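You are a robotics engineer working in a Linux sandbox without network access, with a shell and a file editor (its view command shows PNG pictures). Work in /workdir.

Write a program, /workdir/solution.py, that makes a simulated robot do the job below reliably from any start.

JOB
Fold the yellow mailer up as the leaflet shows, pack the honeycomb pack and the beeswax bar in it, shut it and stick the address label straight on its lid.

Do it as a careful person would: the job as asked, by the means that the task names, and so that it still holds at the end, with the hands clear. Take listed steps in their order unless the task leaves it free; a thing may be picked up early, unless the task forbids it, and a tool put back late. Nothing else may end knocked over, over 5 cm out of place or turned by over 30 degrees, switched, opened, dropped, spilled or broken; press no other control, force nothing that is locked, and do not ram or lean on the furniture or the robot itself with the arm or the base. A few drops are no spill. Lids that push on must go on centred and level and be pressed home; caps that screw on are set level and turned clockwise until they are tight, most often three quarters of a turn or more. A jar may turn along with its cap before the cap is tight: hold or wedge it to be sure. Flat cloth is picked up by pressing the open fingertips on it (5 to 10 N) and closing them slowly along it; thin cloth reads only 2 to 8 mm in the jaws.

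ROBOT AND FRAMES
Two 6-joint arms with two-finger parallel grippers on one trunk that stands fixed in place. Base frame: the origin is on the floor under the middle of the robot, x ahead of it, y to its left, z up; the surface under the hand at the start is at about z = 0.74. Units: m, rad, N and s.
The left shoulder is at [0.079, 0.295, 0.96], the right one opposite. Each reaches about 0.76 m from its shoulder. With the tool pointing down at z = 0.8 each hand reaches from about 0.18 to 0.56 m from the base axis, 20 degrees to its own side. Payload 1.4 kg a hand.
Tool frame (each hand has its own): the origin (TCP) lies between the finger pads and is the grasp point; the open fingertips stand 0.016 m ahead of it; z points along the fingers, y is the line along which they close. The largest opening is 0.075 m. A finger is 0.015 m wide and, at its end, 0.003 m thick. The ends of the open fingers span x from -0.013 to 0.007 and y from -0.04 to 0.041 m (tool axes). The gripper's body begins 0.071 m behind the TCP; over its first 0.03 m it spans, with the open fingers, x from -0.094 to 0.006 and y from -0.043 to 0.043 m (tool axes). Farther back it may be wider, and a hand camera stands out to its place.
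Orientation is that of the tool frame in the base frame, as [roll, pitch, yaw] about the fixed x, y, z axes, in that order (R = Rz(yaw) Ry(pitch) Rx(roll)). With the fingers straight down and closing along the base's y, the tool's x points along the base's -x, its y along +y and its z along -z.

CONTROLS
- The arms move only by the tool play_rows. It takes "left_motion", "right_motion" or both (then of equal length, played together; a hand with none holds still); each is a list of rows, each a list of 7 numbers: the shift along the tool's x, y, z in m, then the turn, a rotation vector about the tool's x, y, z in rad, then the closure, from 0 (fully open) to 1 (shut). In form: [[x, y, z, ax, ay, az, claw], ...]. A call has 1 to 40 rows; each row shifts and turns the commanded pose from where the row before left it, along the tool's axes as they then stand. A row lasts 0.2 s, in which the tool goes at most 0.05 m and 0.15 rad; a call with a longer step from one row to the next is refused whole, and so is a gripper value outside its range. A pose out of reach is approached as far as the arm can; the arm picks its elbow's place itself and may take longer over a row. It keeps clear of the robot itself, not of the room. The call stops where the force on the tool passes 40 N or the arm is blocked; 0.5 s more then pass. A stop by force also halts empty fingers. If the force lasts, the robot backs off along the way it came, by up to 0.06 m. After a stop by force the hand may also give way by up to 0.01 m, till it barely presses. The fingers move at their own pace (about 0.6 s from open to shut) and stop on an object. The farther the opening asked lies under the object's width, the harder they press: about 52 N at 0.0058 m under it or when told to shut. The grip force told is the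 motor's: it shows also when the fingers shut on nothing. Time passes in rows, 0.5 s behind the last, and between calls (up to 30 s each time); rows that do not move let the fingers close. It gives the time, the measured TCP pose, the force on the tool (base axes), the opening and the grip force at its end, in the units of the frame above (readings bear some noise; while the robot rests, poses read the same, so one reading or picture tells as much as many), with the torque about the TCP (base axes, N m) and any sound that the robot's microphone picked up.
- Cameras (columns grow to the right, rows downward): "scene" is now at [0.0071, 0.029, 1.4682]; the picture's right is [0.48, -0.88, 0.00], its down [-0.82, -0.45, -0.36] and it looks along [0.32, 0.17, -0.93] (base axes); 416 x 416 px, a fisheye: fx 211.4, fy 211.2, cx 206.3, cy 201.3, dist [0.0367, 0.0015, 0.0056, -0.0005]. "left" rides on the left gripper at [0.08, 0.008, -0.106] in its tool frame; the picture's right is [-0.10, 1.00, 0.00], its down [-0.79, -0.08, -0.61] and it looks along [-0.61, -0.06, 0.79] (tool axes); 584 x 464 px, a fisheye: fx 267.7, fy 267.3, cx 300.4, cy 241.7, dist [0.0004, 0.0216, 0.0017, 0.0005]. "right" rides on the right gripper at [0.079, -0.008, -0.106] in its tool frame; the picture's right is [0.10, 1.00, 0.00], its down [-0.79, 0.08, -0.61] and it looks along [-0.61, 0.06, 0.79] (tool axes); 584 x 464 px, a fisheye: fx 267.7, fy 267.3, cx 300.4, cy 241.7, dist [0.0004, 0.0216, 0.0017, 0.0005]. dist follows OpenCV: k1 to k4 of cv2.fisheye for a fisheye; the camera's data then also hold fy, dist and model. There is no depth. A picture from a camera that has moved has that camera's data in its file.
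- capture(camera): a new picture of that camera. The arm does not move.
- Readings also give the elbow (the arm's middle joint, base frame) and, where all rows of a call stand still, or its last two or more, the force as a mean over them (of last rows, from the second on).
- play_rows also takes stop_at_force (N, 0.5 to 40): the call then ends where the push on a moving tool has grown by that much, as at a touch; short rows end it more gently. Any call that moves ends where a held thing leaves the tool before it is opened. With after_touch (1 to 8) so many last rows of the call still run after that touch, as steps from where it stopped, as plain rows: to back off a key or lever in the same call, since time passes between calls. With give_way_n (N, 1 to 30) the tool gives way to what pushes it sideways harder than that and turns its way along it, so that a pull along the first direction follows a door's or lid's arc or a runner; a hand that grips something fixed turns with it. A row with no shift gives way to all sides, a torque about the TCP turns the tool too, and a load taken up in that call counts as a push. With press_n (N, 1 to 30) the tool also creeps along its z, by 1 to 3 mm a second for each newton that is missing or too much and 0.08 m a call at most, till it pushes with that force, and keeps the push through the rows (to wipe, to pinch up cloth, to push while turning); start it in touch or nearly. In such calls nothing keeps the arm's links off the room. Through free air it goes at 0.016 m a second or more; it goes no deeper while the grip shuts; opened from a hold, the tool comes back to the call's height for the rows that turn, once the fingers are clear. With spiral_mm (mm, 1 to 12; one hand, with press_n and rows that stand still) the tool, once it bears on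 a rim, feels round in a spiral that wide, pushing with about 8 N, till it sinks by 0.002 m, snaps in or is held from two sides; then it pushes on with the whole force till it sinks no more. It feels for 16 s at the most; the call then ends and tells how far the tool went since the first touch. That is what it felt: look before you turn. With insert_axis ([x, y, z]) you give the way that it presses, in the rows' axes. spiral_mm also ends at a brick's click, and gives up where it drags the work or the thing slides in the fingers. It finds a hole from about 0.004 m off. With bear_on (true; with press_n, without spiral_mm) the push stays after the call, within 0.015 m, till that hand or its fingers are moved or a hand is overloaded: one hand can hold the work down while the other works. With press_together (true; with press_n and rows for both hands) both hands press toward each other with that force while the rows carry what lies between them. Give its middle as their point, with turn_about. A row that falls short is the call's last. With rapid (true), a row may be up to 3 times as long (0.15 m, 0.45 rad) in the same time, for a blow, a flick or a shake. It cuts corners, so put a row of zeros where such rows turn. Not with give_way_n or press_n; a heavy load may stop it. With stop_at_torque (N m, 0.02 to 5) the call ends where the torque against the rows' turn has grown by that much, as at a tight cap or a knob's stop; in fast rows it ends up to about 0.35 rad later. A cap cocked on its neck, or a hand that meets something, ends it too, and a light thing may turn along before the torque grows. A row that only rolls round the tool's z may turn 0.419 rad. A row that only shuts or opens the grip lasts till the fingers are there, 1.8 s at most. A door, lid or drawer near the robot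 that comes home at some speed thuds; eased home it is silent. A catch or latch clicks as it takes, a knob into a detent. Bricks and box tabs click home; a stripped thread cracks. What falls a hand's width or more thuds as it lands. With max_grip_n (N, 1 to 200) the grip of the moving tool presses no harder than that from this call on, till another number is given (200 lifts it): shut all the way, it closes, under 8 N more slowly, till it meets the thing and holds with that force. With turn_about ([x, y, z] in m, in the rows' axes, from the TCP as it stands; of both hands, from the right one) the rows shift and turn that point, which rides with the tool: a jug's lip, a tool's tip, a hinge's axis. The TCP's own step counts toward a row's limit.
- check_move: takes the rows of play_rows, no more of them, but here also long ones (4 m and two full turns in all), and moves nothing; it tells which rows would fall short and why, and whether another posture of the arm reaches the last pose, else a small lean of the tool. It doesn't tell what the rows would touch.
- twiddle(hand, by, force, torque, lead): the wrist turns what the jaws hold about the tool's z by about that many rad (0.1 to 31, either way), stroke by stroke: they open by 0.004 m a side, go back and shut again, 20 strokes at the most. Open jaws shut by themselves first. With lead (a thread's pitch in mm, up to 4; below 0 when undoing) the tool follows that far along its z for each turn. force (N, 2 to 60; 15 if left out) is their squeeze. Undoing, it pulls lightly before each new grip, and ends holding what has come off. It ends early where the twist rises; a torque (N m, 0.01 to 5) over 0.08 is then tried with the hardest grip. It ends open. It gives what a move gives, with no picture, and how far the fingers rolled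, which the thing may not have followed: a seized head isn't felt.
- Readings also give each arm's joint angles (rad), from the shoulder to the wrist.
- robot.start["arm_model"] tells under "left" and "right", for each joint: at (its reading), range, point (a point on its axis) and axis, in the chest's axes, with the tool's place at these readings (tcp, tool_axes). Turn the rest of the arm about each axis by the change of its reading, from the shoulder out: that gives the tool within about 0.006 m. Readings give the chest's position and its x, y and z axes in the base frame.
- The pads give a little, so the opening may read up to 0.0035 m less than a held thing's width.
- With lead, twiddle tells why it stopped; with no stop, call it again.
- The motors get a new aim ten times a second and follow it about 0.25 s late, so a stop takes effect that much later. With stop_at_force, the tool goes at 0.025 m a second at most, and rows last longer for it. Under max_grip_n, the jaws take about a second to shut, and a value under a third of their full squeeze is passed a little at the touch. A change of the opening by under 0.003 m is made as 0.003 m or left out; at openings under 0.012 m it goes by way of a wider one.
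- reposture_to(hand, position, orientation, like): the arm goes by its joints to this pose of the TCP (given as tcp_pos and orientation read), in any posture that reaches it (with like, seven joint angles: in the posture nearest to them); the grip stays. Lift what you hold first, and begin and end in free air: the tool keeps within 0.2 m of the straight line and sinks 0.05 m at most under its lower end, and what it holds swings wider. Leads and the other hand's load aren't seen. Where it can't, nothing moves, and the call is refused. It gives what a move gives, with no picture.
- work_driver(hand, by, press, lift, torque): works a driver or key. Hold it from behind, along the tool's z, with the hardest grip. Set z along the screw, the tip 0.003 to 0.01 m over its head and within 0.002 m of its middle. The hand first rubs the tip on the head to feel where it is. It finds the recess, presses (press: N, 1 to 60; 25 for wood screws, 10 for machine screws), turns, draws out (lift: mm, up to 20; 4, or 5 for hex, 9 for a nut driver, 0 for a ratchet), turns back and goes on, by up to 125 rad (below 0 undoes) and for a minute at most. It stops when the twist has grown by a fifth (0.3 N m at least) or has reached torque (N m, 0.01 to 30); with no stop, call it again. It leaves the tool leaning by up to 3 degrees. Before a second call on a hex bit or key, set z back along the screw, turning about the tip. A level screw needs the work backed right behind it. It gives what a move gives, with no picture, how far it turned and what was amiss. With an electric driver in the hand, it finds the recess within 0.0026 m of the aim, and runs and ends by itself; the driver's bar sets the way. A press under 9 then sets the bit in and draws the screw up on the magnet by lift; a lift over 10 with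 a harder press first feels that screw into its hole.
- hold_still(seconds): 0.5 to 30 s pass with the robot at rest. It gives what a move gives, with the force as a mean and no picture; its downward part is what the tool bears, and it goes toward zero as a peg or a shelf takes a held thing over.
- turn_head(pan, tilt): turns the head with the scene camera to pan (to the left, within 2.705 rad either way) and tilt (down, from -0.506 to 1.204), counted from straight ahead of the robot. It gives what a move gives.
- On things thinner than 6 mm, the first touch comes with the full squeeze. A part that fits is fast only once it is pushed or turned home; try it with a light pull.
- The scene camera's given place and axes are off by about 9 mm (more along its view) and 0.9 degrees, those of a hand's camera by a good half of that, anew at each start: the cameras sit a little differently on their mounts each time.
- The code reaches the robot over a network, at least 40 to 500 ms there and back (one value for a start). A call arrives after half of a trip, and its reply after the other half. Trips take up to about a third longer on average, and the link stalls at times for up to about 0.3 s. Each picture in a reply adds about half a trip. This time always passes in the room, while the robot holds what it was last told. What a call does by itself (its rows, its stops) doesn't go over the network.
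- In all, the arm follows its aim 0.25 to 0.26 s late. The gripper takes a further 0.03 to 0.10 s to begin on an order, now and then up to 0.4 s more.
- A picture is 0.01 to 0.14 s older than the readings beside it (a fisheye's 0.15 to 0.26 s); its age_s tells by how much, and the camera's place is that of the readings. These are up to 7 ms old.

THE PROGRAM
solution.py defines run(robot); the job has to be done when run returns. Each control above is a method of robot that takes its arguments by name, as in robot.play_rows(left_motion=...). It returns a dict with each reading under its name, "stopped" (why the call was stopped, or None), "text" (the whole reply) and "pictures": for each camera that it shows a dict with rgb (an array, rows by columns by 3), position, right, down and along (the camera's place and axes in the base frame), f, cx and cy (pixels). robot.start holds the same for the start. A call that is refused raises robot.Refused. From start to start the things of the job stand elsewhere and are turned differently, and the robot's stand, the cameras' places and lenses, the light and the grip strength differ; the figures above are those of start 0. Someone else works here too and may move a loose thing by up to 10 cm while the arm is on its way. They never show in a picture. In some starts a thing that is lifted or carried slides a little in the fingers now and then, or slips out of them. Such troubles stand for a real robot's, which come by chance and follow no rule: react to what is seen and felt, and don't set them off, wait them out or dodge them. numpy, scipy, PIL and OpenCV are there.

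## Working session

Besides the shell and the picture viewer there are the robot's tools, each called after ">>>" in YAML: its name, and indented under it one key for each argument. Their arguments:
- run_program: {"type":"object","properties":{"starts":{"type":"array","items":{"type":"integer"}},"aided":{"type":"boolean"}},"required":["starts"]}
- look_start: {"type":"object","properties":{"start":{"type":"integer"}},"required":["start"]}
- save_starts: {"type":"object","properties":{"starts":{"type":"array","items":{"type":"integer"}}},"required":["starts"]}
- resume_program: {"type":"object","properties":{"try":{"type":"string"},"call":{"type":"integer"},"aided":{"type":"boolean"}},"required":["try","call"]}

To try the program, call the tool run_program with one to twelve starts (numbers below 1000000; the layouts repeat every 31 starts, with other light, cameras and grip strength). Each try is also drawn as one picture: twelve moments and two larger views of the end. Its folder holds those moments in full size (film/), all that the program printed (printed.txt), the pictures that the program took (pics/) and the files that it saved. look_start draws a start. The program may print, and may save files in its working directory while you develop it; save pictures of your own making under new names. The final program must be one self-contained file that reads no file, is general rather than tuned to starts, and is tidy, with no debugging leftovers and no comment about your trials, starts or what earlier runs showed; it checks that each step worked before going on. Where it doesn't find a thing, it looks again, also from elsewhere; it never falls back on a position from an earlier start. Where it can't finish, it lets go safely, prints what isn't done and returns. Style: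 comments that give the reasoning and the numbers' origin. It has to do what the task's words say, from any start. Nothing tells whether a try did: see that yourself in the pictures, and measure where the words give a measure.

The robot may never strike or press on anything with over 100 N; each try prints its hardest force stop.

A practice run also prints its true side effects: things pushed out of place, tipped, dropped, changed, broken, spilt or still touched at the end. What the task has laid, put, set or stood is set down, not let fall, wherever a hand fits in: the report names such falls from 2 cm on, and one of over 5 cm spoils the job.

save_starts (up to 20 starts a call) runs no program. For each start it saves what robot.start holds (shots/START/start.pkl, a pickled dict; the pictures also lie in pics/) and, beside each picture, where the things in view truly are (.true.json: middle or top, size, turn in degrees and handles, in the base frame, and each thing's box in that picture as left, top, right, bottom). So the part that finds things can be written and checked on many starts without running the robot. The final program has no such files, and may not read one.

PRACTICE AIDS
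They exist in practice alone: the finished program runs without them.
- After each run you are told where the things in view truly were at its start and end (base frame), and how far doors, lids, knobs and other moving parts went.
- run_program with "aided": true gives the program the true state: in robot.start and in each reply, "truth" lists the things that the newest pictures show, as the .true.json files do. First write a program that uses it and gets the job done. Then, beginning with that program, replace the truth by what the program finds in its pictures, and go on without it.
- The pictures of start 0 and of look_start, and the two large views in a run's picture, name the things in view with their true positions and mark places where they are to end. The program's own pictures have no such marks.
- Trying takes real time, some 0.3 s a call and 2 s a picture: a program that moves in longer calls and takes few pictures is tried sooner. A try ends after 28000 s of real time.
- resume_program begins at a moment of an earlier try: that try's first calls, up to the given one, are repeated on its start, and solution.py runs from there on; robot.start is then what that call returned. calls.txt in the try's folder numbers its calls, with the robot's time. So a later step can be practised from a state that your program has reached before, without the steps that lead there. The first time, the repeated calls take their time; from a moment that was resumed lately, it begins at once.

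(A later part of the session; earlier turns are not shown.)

View /workdir/runs/061_start25/film.png

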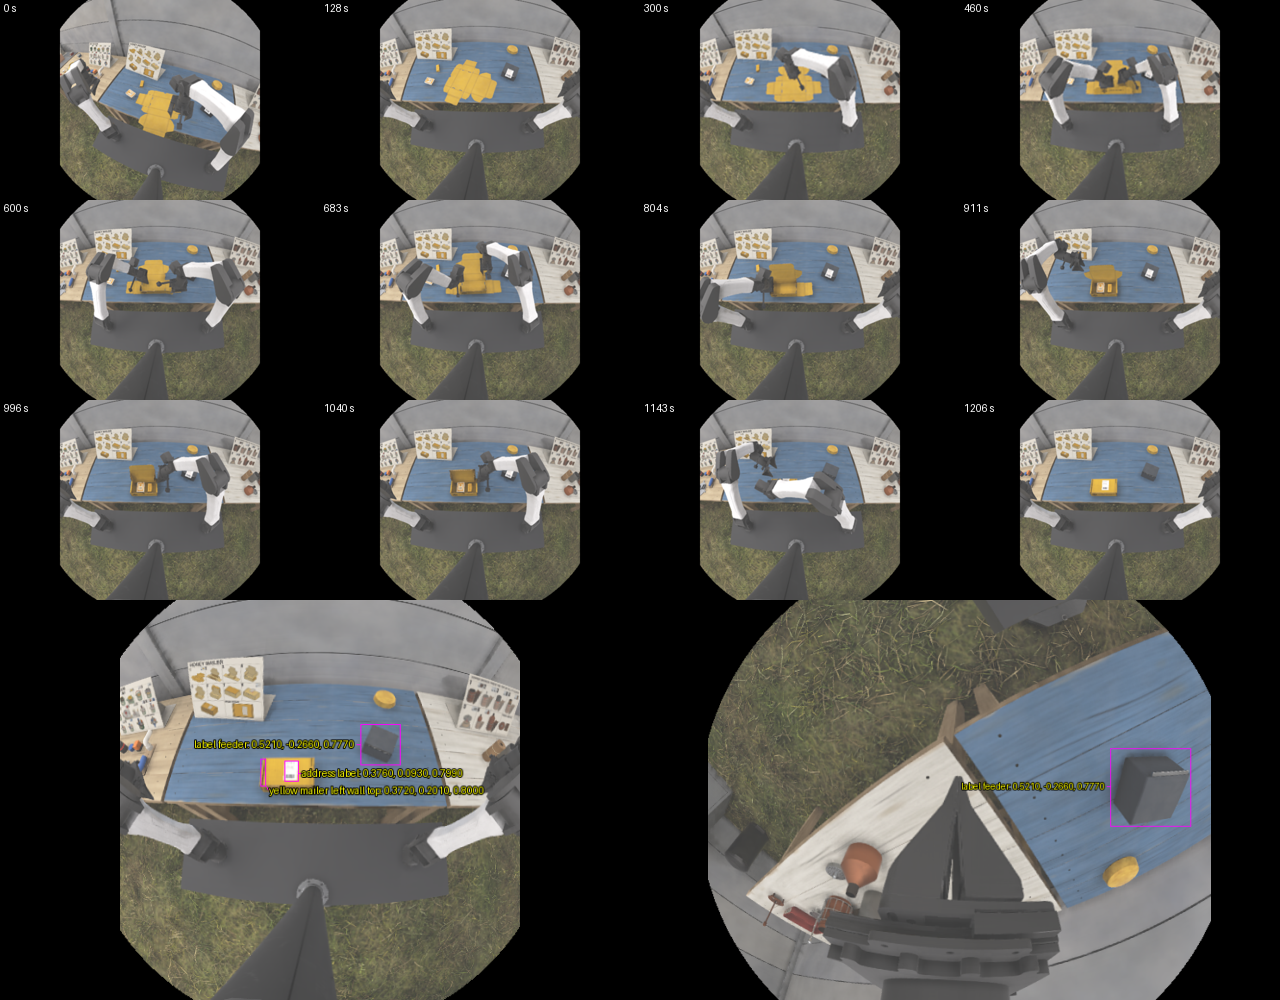

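```bash
cd /workdir/dev; wc -l *.py; cat p_core.py
```

```text
    31 base0.py
    49 cal0.py
    13 cal1.py
    40 dry.py
     8 dry2.py
     9 dry3.py
    16 e.py
    79 e_label_exp.py
    18 e_main.py
    79 e_stages.py
    32 e_survey.py
    72 fit0.py
    17 kfit.py
    15 kfit2.py
    13 lib.py
    12 mk.py
   112 p_box.py
   320 p_core.py
   766 p_job.py
   898 p_ops.py
    96 p_plan.py
    13 p_run.py
   237 p_see.py
   283 p_work.py
    43 stubs.py
    40 t_cal.py
    14 t_edge.py
    11 t_hold.py
    29 t_label.py
    14 t_label2.py
    18 t_lay.py
    23 t_plan.py
    25 t_reach.py
    17 t_station.py
    45 util.py
    89 view.py
   133 x_dev.py
  3729 total
import itertools
import re
from functools import partial

import cv2
import numpy as np
from scipy.spatial import ConvexHull, cKDTree
from scipy.spatial.transform import Rotation
from scipy.stats import qmc

HANDS = ("left", "right")
TABLE = 0.74
X, Y, UP = np.eye(3)


def unit(v):
    v = np.asarray(v, float)
    return v / np.linalg.norm(v)


def rot(v):
    """Rotation matrix of a rotation vector (Rodrigues)."""
    return cv2.Rodrigues(np.asarray(v, float))[0]


def rotvec(R):
    return Rotation.from_matrix(R).as_rotvec()


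def rx(deg):
    return rot([np.radians(deg), 0, 0])


def ry(deg):
    return rot([0, np.radians(deg), 0])


def rz(deg):
    return rot([0, 0, np.radians(deg)])


def cross(a, b):
    return np.array([a[1] * b[2] - a[2] * b[1], a[2] * b[0] - a[0] * b[2], a[0] * b[1] - a[1] * b[0]])


DOWN = np.diag([-1.0, 1.0, -1.0])
TIP = np.array([0.0, 0.0, 0.016])
JOINTS = [0, 1, 3, 4, 5, 6]
STIFFNESS = np.array([250, 300, 250, 12, 12, 9.0])


def skin(corners, spacing):
    """Points all over the convex hull of some corners, about spacing apart."""
    corners, points = np.array(corners, float), []
    for a, b, c in corners[ConvexHull(corners).simplices]:
        n = int(max(np.linalg.norm(b - a), np.linalg.norm(c - a), np.linalg.norm(c - b)) / spacing) + 1
        points += [a + (b - a) * i / n + (c - a) * j / n for i in range(n + 1) for j in range(n + 1 - i)]
    points = np.array(points)
    return points[np.unique(np.round(points / spacing), axis=0, return_index=True)[1]]


def block(xs, ys, zs):
    return np.array([[x, y, z] for x in xs for y in ys for z in zs], float)


def tube(a, b, radius, rings):
    u = unit(cross(b - a, [0.3, 0.5, 0.8]))
    v = cross(unit(b - a), u)
    turn = np.arange(10)[:, None] * np.pi / 5
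    return (np.linspace(a, b, rings)[:, None] + radius * (np.cos(turn) * u + np.sin(turn) * v)).reshape(-1, 3)


# The hand's shape in tool axes. A finger is a triangular blade: straight on the camera's side, sloping by 45 degrees on
# the other, 3 mm thick at its end. Behind it come the gripper's body, its motor and the camera on a stalk.
BLADE = np.r_[skin(np.r_[block((6, -6), (0, 3), (16,)), block((6,), (0, 22), (-55,)), block((-60,), (0, 24), (-35, -55))], 6),
              skin(np.r_[block((6,), (0, 22), (-55, -71)), block((-60,), (0, 24), (-35,)), block((-100,), (0, 28), (-45, -71))], 10)] / 1000
PALM = np.r_[skin(block((-94, 6), (-43, 43), (-101, -71)), 12), tube(np.array([-44, 0, -101]), np.array([-44, 0, -200]), 33, 7),
             tube(np.array([-10, 0, -100]), np.array([80, 0, -122]), 12, 8), skin(block((68, 98), (-22, 22), (-136, -104)), 10)] / 1000


class Arm:
    """One arm's kinematics, as read and as it truly stands."""

    load = np.zeros((0, 3))

    def __init__(self, name, start):
        m = start["arm_model"][name]
        self.name = name
        chest = np.array(start["chest position"])
        self.at = np.array(m["at"])[JOINTS]
        self.range = np.array(m["range"])[JOINTS]
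        self.point = np.array(m["point"])[JOINTS] + chest
        self.axis = np.array([unit(m["axis"][j]) for j in JOINTS])
        self.tcp = np.array(m["tcp"]) + chest
        self.tool = Rotation.from_matrix(np.array(m["tool_axes"]).T).as_matrix()
        # errors: 6 joint offsets, foot turn and shift, camera mount turn and shift
        self.err = np.zeros(18)
        self.aim = None
        self.miss = 0.0  # dev
        self.read(start)
        self.sync()
        self.q_home = self.q

    def read(self, reply):
        n = self.name
        self.q = np.array(reply[n + "_joint angles"])[JOINTS]
        self.p = np.array(reply[n + "_tcp_pos"])
        self.R = Rotation.from_euler("xyz", reply[n + "_orientation"]).as_matrix()
        self.force = np.array(reply.get(n + "_mean force", reply[n + "_wrist_force"]))
        self.width = reply[n + "_grip_width"]

    def sync(self):
        self.cmd = (self.p, self.R)
        self.aim = Aim(*self.pose(), self.aim.claw if self.aim else 0.0)
        self.q_goal = self.q

    def chain(self, q):
        R, t = np.eye(3), np.zeros(3)
        axes, points = [], []
        for j in range(6):
            a, p = R @ self.axis[j], R @ self.point[j] + t
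            axes.append(a)
            points.append(p)
            Q = rot(a * (q[j] - self.at[j]))
            R, t = Q @ R, Q @ (t - p) + p
        return R @ self.tcp + t, R @ self.tool, np.array(axes), np.array(points)

    def true_chain(self, q, err=None):
        err = self.err if err is None else err
        p, R, axes, points = self.chain(q + err[:6])
        F, foot = rot(err[6:9]), self.point[0]
        return F @ (p - foot) + foot + err[9:12], F @ R, axes @ F.T, (points - foot) @ F.T + foot + err[9:12]

    def exact_q(self):
        """Joint angles refined by the pose reading, which has more digits."""
        p, R, axes, points = self.chain(self.q)
        J = np.vstack([np.cross(axes, p - points).T, axes.T * 0.1])
        e = np.r_[self.p - p, rotvec(self.R @ R.T) * 0.1]
        return self.q + np.linalg.solve(J.T @ J + 1e-4 * np.eye(6), J.T @ e)

    def pose(self):
        """True place of the shut fingertips and the tool's axes."""
        p, R = self.true_chain(self.exact_q())[:2]
        return p + R @ TIP, R

    def solve(self, tip, R, q):
        """Joint angles for a true pose, and how far they miss it."""
        p = tip - R @ TIP
        for _ in range(40):
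            pq, Rq, axes, points = self.true_chain(q)
            e = np.r_[p - pq, rotvec(R @ Rq.T) * 0.2]
            miss = np.linalg.norm(e)
            if miss < 2e-5:
                break
            J = np.vstack([np.cross(axes, pq - points).T, axes.T * 0.2])
            step = np.linalg.solve(J.T @ J + 1e-5 * np.eye(6), J.T @ e)
            step *= min(1.0, 0.4 / np.abs(step).max())
            new = np.clip(q + step, self.range[:, 0] + 0.01, self.range[:, 1] - 0.01)
            if np.abs(new - q).max() < 1e-5:
                break
            q = new
        return q, miss

    def posture(self, aim):
        """The joint angles for an aim; None unless there is room to spare at the joints and the elbow is not yet straight."""
        # the fourth joint lies about 0.25 m behind the fingertips, which rules most poses out at once
        if np.linalg.norm(aim.tip() + aim.R @ [-0.044, 0, -0.256] - self.point[1]) > 0.55:
            return None
        q, miss = self.solve(aim.tip(), aim.R, self.q_home)
        points = self.chain(q)[3]
        spare = np.minimum(q - self.range[:, 0], self.range[:, 1] - q).min()
        return q if miss < 1e-3 and spare > 0.08 and np.linalg.norm(points[3] - points[1]) < 0.497 else None

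    def aim_at(self, q, claw):
        p, R = self.true_chain(q)[:2]
        return Aim(p + R @ TIP, R, claw)

    def shape(self, q, claw):
        """Points on the hand, the wrist and the forearm."""
        p, R, axes, at = self.true_chain(q)
        finger = BLADE + [0, 0.0375 * (1 - claw), 0]
        return np.r_[np.r_[finger, finger * [1, -1, 1], PALM, self.load] @ R.T + p, tube(at[3] - 0.038 * axes[3], at[3] + 0.038 * axes[3], 0.033, 5),
                     tube(at[4] - 0.07 * axes[4], at[4] + 0.02 * axes[4], 0.03, 6), tube(at[3], at[2] + 0.04 * UP, 0.03, 14)]

    def sweep(self, aims):
        return np.vstack([self.shape(self.solve(aim.tip(), aim.R, self.q_home)[0], aim.claw) for aim in aims])

    def row(self, aim):
        """The row that takes the commanded pose to an aim."""
        self.q_goal, miss = self.solve(aim.tip(), aim.R, self.q_goal)
        self.miss = max(self.miss, miss)  # dev
        axes, points = self.true_chain(self.q_goal)[2:]
        p, R = self.chain(self.q_goal + (np.cross(axes, aim.p - points) @ aim.push + axes @ aim.twist) / STIFFNESS)[:2]
        p0, R0 = self.cmd
        shift, turn = R0.T @ (p - p0), rotvec(R0.T @ R)
        # a row that would be too long is cut to the limit; the next one makes up for it
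        part = 1 / max(1, np.linalg.norm(shift) / 0.0495, np.linalg.norm(turn) / 0.149)
        self.cmd, self.aim = (p0 + R0 @ shift * part, R0 @ rot(turn * part)), aim
        return [float(v) for v in np.r_[shift * part, turn * part, aim.claw]]

    def where(self):
        """True place of the tool point that the last aim was about."""
        tip, R = self.pose()
        return tip + R @ (self.aim.at - TIP)


class Aim:
    """Where a point of the tool (at) is to be, the tool's axes, the closure and the force it is to exert."""

    twist = np.zeros(3)

    def __init__(self, p, R, claw, at=TIP, push=(0, 0, 0), twist=(0, 0, 0)):
        self.p, self.R, self.claw = np.asarray(p, float), R, float(claw)
        self.at, self.push, self.twist = np.asarray(at, float), np.asarray(push, float), np.asarray(twist, float)

    def tip(self):
        return self.p + self.R @ (TIP - self.at)

    def but(self, shift=0.0, **changes):
        values = dict(p=self.p + shift, R=self.R, claw=self.claw, at=self.at, push=self.push, twist=self.twist)
        return Aim(**{**values, **changes})

    def turned(self, point, Q):
        return self.but(p=point + Q @ (self.p - point), R=Q @ self.R)

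    def toward(self, other, t):
        p = self.p + self.R @ (other.at - self.at)
        R = self.R @ rot(rotvec(self.R.T @ other.R) * t)
        return Aim(p + (other.p - p) * t, R, other.claw, other.at, self.push + (other.push - self.push) * t,
                   self.twist + (other.twist - self.twist) * t)


class Rig:
    def __init__(self, robot):
        self.robot = robot
        self.reply, self.clicks = robot.start, 0
        self.arms = {h: Arm(h, robot.start) for h in HANDS}

    def note(self, reply):
        self.reply = reply
        self.clicks += (reply.get("heard") or "").count("click")
        for arm in self.arms.values():
            arm.read(reply)
        return reply

    def anchor(self, hand):
        """Rows are relative; an absolute order to stay put tells what the commanded pose is."""
        arm = self.arms[hand]
        p, R = arm.p, arm.R
        try:
            self.note(self.robot.reposture_to(hand=hand, position=p.tolist(), like=list(self.reply[hand + "_joint angles"]),
                                              orientation=Rotation.from_matrix(R).as_euler("xyz").tolist()))
        except self.robot.Refused:
            pass
        arm.sync()
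        arm.cmd = (p, R)

    def move(self, paths, step=0.035, turn=0.12, rest=0, tries=3, **options):
        """paths: {hand: [Aim, ...]}, equally long, with straight lines between. Tells whether all was played."""
        steps = {hand: [] for hand in paths}
        for goals in zip(*paths.values()):
            starts = [(steps[hand] or [self.arms[hand].aim])[-1] for hand in paths]
            n = max(max(1, np.linalg.norm(b.tip() - a.tip()) / step, np.linalg.norm(rotvec(a.R.T @ b.R)) / turn, np.linalg.norm(b.push - a.push) / 3)
                    for a, b in zip(starts, goals))
            for hand, a, b in zip(paths, starts, goals):
                steps[hand] += [a.toward(b, t) for t in np.linspace(0, 1, int(np.ceil(n - 1e-6)) + 1)[1:]]
        steps = {hand: aims + aims[-1:] * rest for hand, aims in steps.items()}
        count = len(steps[hand])
        for first in range(0, count, 40):
            rows = {hand + "_motion": [self.arms[hand].row(aim) for aim in aims[first:first + 40]] for hand, aims in steps.items()}
            self.misses(paths)  # dev
            reply = self.note(self.robot.play_rows(**rows, **options))
            if reply["stopped"] or "out of reach" in reply["text"]:
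                print("stopped:", reply["stopped"], [l for l in reply["text"].split("\n") if "out of reach" in l])  # dev
                # a stop voids the commands of both arms, so a hand that was holding has to bear on again
                resting = {hand: [arm.aim] for hand, arm in self.arms.items() if hand not in paths}
                for hand in HANDS:
                    self.anchor(hand)
                if resting and tries:
                    self.move(resting, tries=0)
                # Card that springs off a finger counts as a thing lost, and a row that falls short ends the call.
                # Only a blocked moving hand is a reason to give up.
                short = re.search(r"out of reach.*?row (\d+)", reply["text"])
                row = re.search(r"row (\d+) \((\w+) hand", reply["stopped"] or "")
                if not tries or reply["stopped"] and (not row or row[2] in paths and "left the tool" not in reply["stopped"]):
                    return False
                done = first + (int(row[1]) - 1 if row else int(short[1]) if short else count)
                return done >= count or self.move({hand: aims[done:] for hand, aims in steps.items()}, step, turn, 0, tries - 1, **options)
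        return True

    def go(self, hand, *path, **options):
        return self.move({hand: path}, **options)

    def wait(self, seconds):
        self.note(self.robot.hold_still(seconds=seconds))


def tool(jaws, camera, lean=0.0, pitch=0.0):
    """Tool axes: fingers down, closing along jaws, the camera on the given side; the tips are then swung
    away from the camera by pitch and toward jaws by lean (degrees)."""
    x = cross(UP, jaws)
    x = unit(x) * np.sign(x @ camera)
    R = np.c_[x, cross(-UP, x), -UP]
    return rot(cross(-UP, unit(jaws)) * np.radians(lean)) @ rot(cross(UP, x) * np.radians(pitch)) @ R


def fingertip(R, toward, opening):
    """The tool point at the gripping face's end, on the finger that lies toward this direction. It is the corner
    on the camera's side, which is lowest when the tips swing away from the camera."""
    return TIP + [0.006, np.sign(R[:, 1] @ toward) * opening / 2000, 0]


def corner(R):
    """The lowest corner of the shut fingertips."""
    return TIP + [0.006, -0.003 * np.sign(R[2, 1]), 0]


def claw(opening):
    """The closure for an opening in mm."""
    return 1 - opening / 75
```

```bash
cd /workdir/dev; cat p_work.py
```

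```text
class Upset(Exception):
    """A step has gone wrong in a way that a fresh look and another try may mend."""


class Unfinished(Exception):
    """The job cannot go on."""


OTHER = {"left": "right", "right": "left"}
# the front edge of the robot's trunk, on which the arms stand
TRUNK = skin(block((0.1, 0.14), (-0.4, 0.4), (0.85, 0.9)), 0.015)
# Of each thing: its size in mm, the height it lies at, its kind of colour, and the side of the table where the search begins.
THINGS = {"feeder": ((120, 112, 76), TABLE, "dark", -0.3), "label": ((50, 80, 0.2), TABLE + 0.0755, "white", -0.3),
          "bar": ((75, 32, 20), TABLE, "yellow", 0.3), "pack": ((84, 57, 27), TABLE, "pale", 0.3)}


def gap(points, tree):
    return min(tree.query(points, distance_upper_bound=0.04)[0].min(), 0.04)


def near(a, b, metres, degrees, symmetry=360):
    """Whether two poses lie within some distance and angle of each other."""
    return np.hypot(a.x - b.x, a.y - b.y) < metres and abs((a.yaw - b.yaw + symmetry / 2) % symmetry - symmetry / 2) < degrees


class Room:
    """How much room a hand has, as a part of what it needs: 38 mm to the robot, 10 mm to card and things, 15 mm over the table."""

    def __init__(self, arm, hard, soft):
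        self.arm = arm
        self.hard, self.soft = cKDTree(np.vstack([TRUNK] + hard)), cKDTree(np.vstack([TRUNK] + soft))

    def at(self, q, claw, tips=True):
        """Without tips, the fingers' ends may come down to the table."""
        points = self.arm.shape(q, claw)
        low = points[:, 2] if tips else points[np.linalg.norm(points - self.arm.aim_at(q, claw).p, axis=1) > 0.06, 2]
        return min(gap(points, self.hard) / 0.038, gap(points, self.soft) / 0.01, (low.min() - TABLE) / 0.015)

    def best(self, choices, aims=lambda choice: choice, least=-1.0):
        """The first of the choices whose aims are all in reach and have room, else the one that has most."""
        best = (least, None)
        for choice in choices:
            room = 1.0
            for aim in aims(choice):
                q = self.arm.posture(aim)
                room = min(room, least if q is None else self.at(q, aim.claw, False))
                if room <= best[0]:
                    break
            if room > best[0]:
                best = (room, choice)
            if room >= 1:
                break
        if best[0] < 0.8: print("tight", self.arm.name, round(best[0], 2))  # dev
        if best[1] is None:
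            raise Upset(f"the {self.arm.name} hand does not reach there")
        return best[1]


class Worker:
    """What all steps need: moving through free air, pressing, pinching, and knowing where things are."""

    def __init__(self, robot):
        self.rig = Rig(robot)
        self.arms = self.rig.arms
        self.eyes = Eyes(self.rig)
        # only the middle of the first search: the blank is looked for within 35 cm of it, turned any way
        self.box = Box(0.45, 0, 0)
        # the part of its silhouette that the mailer left unfilled at the last look, in square cm
        self.misfit = 0.0
        self.things = {}
        self.table = None

    def room(self, hand, folds=(), beside=None, but=()):
        """The room left by the things and the card (but for those named), by the card in further states (folds),
        and by the other hand at some aims (beside)."""
        other = self.arms[OTHER[hand]]
        beside = [other.aim] if beside is None else beside
        soft = [fold if isinstance(fold, np.ndarray) else self.box.standing(fold, but) for fold in (None, *folds)]
        soft += [thing.points() for name, thing in self.things.items() if name not in but]
        return Room(self.arms[hand], [other.sweep(beside)] if beside else [], soft + ([self.table.wall] if self.table else []))

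    def travel(self, hand, goal, rest=0):
        """Go through free air. Lines between postures stay in reach; detours lead over the top or round by the shoulder."""
        arm, room, out = self.arms[hand], self.room(hand), -SIGN[hand]
        start = arm.aim
        posture = lambda aim, q=arm.q_home: arm.solve(aim.tip(), aim.R, q)[0]
        first, last = arm.q_goal, posture(goal)
        enough = min(1, room.at(first, start.claw) * 0.9, room.at(last, goal.claw) * 0.9)
        lifts = np.array([(0, 0, 0), (0, 0, 0.06), (0, 0, 0.13), (-0.05, out * 0.06, 0.08), (0, out * 0.12, 0.1), (0, 0, 0.22)])
        outs, ins = [posture(start.but(lift), first) for lift in lifts], [posture(goal.but(lift), last) for lift in lifts]
        middles = [[]] + [[posture(Aim([0.33, out * 0.33, TABLE + z], DOWN, 0))] for z in (0.16, 0.26)]
        routes = [[first, a] + middle + [b, last] for a in outs for b in ins for middle in middles]
        known = {}

        def leg(a, b):
            if (id(a), id(b)) not in known:
                postures = np.linspace(a, b, int(np.abs(b - a).max() / 0.05) + 2)
                known[id(a), id(b)] = min(room.at(q, start.claw if a is first else goal.claw) for q in postures)
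            return known[id(a), id(b)]

        best = (-np.inf, None)
        for route in sorted(routes, key=lambda route: np.linalg.norm(np.diff(route, axis=0), axis=1).sum()):
            least = np.inf
            for a, b in zip(route, route[1:]):
                least = min(least, leg(a, b))
                if least <= best[0]:
                    break
            else:
                best = (least, route)
                if least >= enough:
                    break
        if best[0] < enough: print("tight travel", hand, round(best[0], 2), round(enough, 2))  # dev
        path = []
        for a, b in zip(best[1], best[1][1:]):
            p, q = arm.aim_at(a, 0), arm.aim_at(b, 0)
            rows = max(np.linalg.norm(q.p - p.p) / 0.04, np.linalg.norm(rotvec(p.R.T @ q.R)) / 0.125, np.abs(b - a).max() / 0.15)
            path += [arm.aim_at(q, start.claw if a is first else goal.claw) for q in np.linspace(a, b, int(np.ceil(rows - 0.02)) + 1)[1:]]
        self.rig.go(hand, *path, goal, step=0.049, turn=0.148, rest=rest)

    def touch(self, hand, aim):
        """Come down on something, and give the shift from the aim to its true height. The calibration leaves up to 5 mm of doubt
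        about that. The arm yields 0.7 mm to a newton, and the hand another 0.2 mm, which the readings do not show."""
        arm = self.arms[hand]
        self.rig.go(hand, aim.but(UP * 0.004), aim.but(-UP * 0.008), step=0.004, rest=1)
        self.show("touch", hand)  # dev
        return UP * (arm.where()[2] - aim.p[2] + 0.0002 * arm.force[2])

    def press(self, hand, aim, force):
        """Touch first, then bear on: a fingertip that is loaded in the air runs sideways."""
        self.rig.go(hand, aim.but(self.touch(hand, aim) - UP * 0.0002 * force, push=-UP * force), rest=1)
        self.show("press", hand)  # dev

    def pressing(self, hand, points):
        """Ways to press on some points with the lowest corner of the shut fingertips, upright hands first."""
        turns = [tool(rz(yaw) @ Y, rz(yaw) @ -X, lean, pitch) for yaw in sorted(range(-120, 121, 20), key=lambda yaw: abs(yaw - 10 * SIGN[hand]))
                 for pitch in (0, 15, 30, 42) for lean in (0, -15, 15, -30, 30, -42, 42)]
        return [[Aim(p, R, 1, corner(R)) for p in points] for R in sorted(turns, key=lambda R: round(R[2, 2], 3)) if R[2, 2] < -0.63]

    def pinch(self, hand, aim, depth=0.03, shut=None):
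        """Come along the fingers, and shut them on card."""
        self.travel(hand, aim.but(-aim.R[:, 2] * depth))
        self.confirm()
        self.rig.go(hand, aim, step=0.015)
        self.rig.go(hand, shut or aim.but(claw=1), rest=1)
        self.show("pinched", hand)  # dev
        self.check_pinch(hand)

    def check_pinch(self, hand):
        # card of 2.6 mm reads 1.3 to 2.5 mm, since the pads give
        if self.arms[hand].width < 0.0007:
            raise Upset(f"the {hand} hand has no card between its fingers")

    def let_go(self, hand, depth=0.045):
        aim = self.arms[hand].aim.but(claw=claw(25), push=np.zeros(3), twist=np.zeros(3))
        self.rig.go(hand, aim, rest=2, max_grip_n=200)
        self.rig.go(hand, aim.but(-aim.R[:, 2] * depth), step=0.02)

    def stow(self, *hands):
        """Let go of the card, and take the hands out of the scene camera's view of the table."""
        for hand in hands or HANDS:
            arm, aside = self.arms[hand], Aim([0.22, -SIGN[hand] * 0.52, 0.97], rz(-SIGN[hand] * 40) @ DOWN, 1)
            if arm.aim.claw == 1 and arm.width > 0.0007 and not len(arm.load):
                self.let_go(hand)
            elif arm.aim.push.any():
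                slack = arm.aim.but(push=np.zeros(3))
                self.rig.go(hand, slack, slack.but(-slack.R[:, 2] * 0.01 + UP * 0.015))
            if not np.allclose(arm.aim.p, aside.p, atol=0.03):
                self.travel(hand, aside)

    def views(self):
        """Pictures of the table to search in: straight ahead, then with the head turned other ways."""
        self.stow()
        yield self.eyes.view()
        for pan, tilt in ((0.5, 1.1), (-0.5, 1.1), (0, 0.9)):
            self.rig.robot.turn_head(pan=pan, tilt=tilt)
            self.rig.wait(0.5)
            view = self.eyes.view()
            self.rig.robot.turn_head(pan=0, tilt=1.2)
            yield view

    def locate(self, view, box, *wider):
        """The mailer in a picture: where it was, or else in ever wider searches (metres, degrees). Gives it and the part of its outline that was found."""
        loose = {name: 8 for name, angle in box.angles.items() if angle}
        best, found = view.refine(box, "yellow", loose)
        for reach, turn in ((0.13, 35), *wider):
            other, better = view.refine(view.match(box, "yellow", reach, range(-turn, turn + 1, 5))[0], "yellow", loose, (8, 5, 3, 2))
            if better > 1.2 * found:
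                best, found = other, better
            if found > 0.7:
                break
        return box.at(best.x, best.y, best.yaw), found

    def glance(self, view, others=(), wider=()):
        """Find the mailer, folded as is thought unless one of some other states fills its silhouette better by 5 square cm. Tells whether it was seen."""
        fits = [self.locate(view, self.box.at(self.box.x, self.box.y, self.box.yaw, **state), *wider) for state in ({}, *others)]
        gains = [view.agreement(box) + 5 * (k == 0) for k, (box, _) in enumerate(fits)]
        box, found = fits[np.argmax(gains)]
        self.seen(view, box, found, gains)  # dev
        if found > 0.35:
            self.box, self.misfit = box, view.misses(box)
        return found > 0.35

    def look(self, *others):
        """Find the mailer and whatever else has been moved. Gives the picture."""
        for view in self.views():
            # the folded box looks much the same from behind, so only the flat blank is tried all the way round
            if self.glance(view, others, [(0.35, 80 if self.box.angles["back"] else 180)]):
                gone = [name for name, thing in self.things.items() if thing.base == TABLE and view.misses(thing) > 4]
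                for name in gone + ["label"] * ("feeder" in gone and "label" in self.things):
                    self.find(name, view)
                return view
        raise Unfinished("the mailer was not found")

    def moved(self):
        """The mailer may have been moved while a hand was on its way."""
        return self.eyes.view().misses(self.box) > self.misfit + 4

    def confirm(self):
        if self.moved():
            raise Upset("the mailer is not where it was")

    def spot(self, view, name, reach):
        """A thing's place in one picture, or None."""
        size, base, kind, side = THINGS[name]
        known = [] if name == "label" else [self.box] + [thing for other, thing in self.things.items() if other != name]
        thing, _ = view.match(self.things.get(name, Thing(0.45, side, 0, size, base)), kind, reach, range(0, 180, 10), known)
        # the silhouette changes with the place, so it is drawn anew where the thing was found
        thing, score = view.match(thing, kind, 0.04, range(-8, 9, 4), known)
        thing, found = view.refine(thing, kind, radii=(5, 3, 2) if view.source[0] == "scene" else (12, 7, 4, 2))
        self.spotted(view, name, thing, score, found)  # dev
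        return thing if score > 0.42 and found > 0.25 else None

    def find(self, name, view=None):
        for view in itertools.chain([view] if view else [], self.views()):
            thing = self.spot(view, name, 0.4)
            if thing:
                self.things[name] = thing
                return thing
        raise Unfinished(f"the {name} was not found")

    def viewpoints(self, hand, count):
        """Postures of many kinds from which a hand's camera sees the blank in the half of its picture that the fingers leave free."""
        arm, room, middle, chosen = self.arms[hand], self.room(hand), self.box.p(*PIVOT), []
        out = np.degrees(np.arctan2(*(middle - arm.point[0])[1::-1]))
        for turn, lean, pitch, back in qmc.Halton(4, seed=len(self.eyes.sights)).random(300):
            R = rz(out + 160 * turn - 80) @ tool(Y, -X, 70 * lean - 35, 45 * pitch)
            aim = Aim(middle - R @ (unit([-0.35, 0, 1]) * (0.22 + 0.11 * back) + [0.08, 0, -0.122]), R, 1)
            q = arm.posture(aim)
            if q is not None and aim.p[2] > TABLE + 0.07 and room.at(q, 1) >= 1:
                chosen.append((q, aim))
                if len(chosen) == count:
                    break
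        while chosen:
            chosen.sort(key=lambda choice: np.abs(choice[0] - arm.q_goal).max())
            yield chosen.pop(0)[1]

    def calibrate(self, count):
        """The readings are some degrees off. The blank's known outline, seen from many postures, tells by how much."""
        eyes, todo, view = self.eyes, list(HANDS), self.look()
        eyes.blanks.append(self.box)
        eyes.sight(view)
        for _ in range(5):
            hand, before, first = todo[0], self.box, len(eyes.sights)
            for aim in self.viewpoints(hand, count):
                self.travel(hand, aim, rest=1)
                eyes.sight(eyes.view(hand))
            view = self.look()
            # the pictures count only if the blank has lain still meanwhile
            if near(before, self.box, 0.004, 1) and len(eyes.sights) >= first + count // 2:
                todo.pop(0)
            else:
                del eyes.sights[first:]
                eyes.blanks.append(self.box)
            eyes.sight(view)
            if not todo:
                eyes.calibrate()
                for arm in self.arms.values():
                    arm.aim = arm.aim_at(arm.q_goal, arm.aim.claw)
                self.box = eyes.blanks[-1]
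                return
        raise Unfinished("the hands' cameras did not see the blank well")
```

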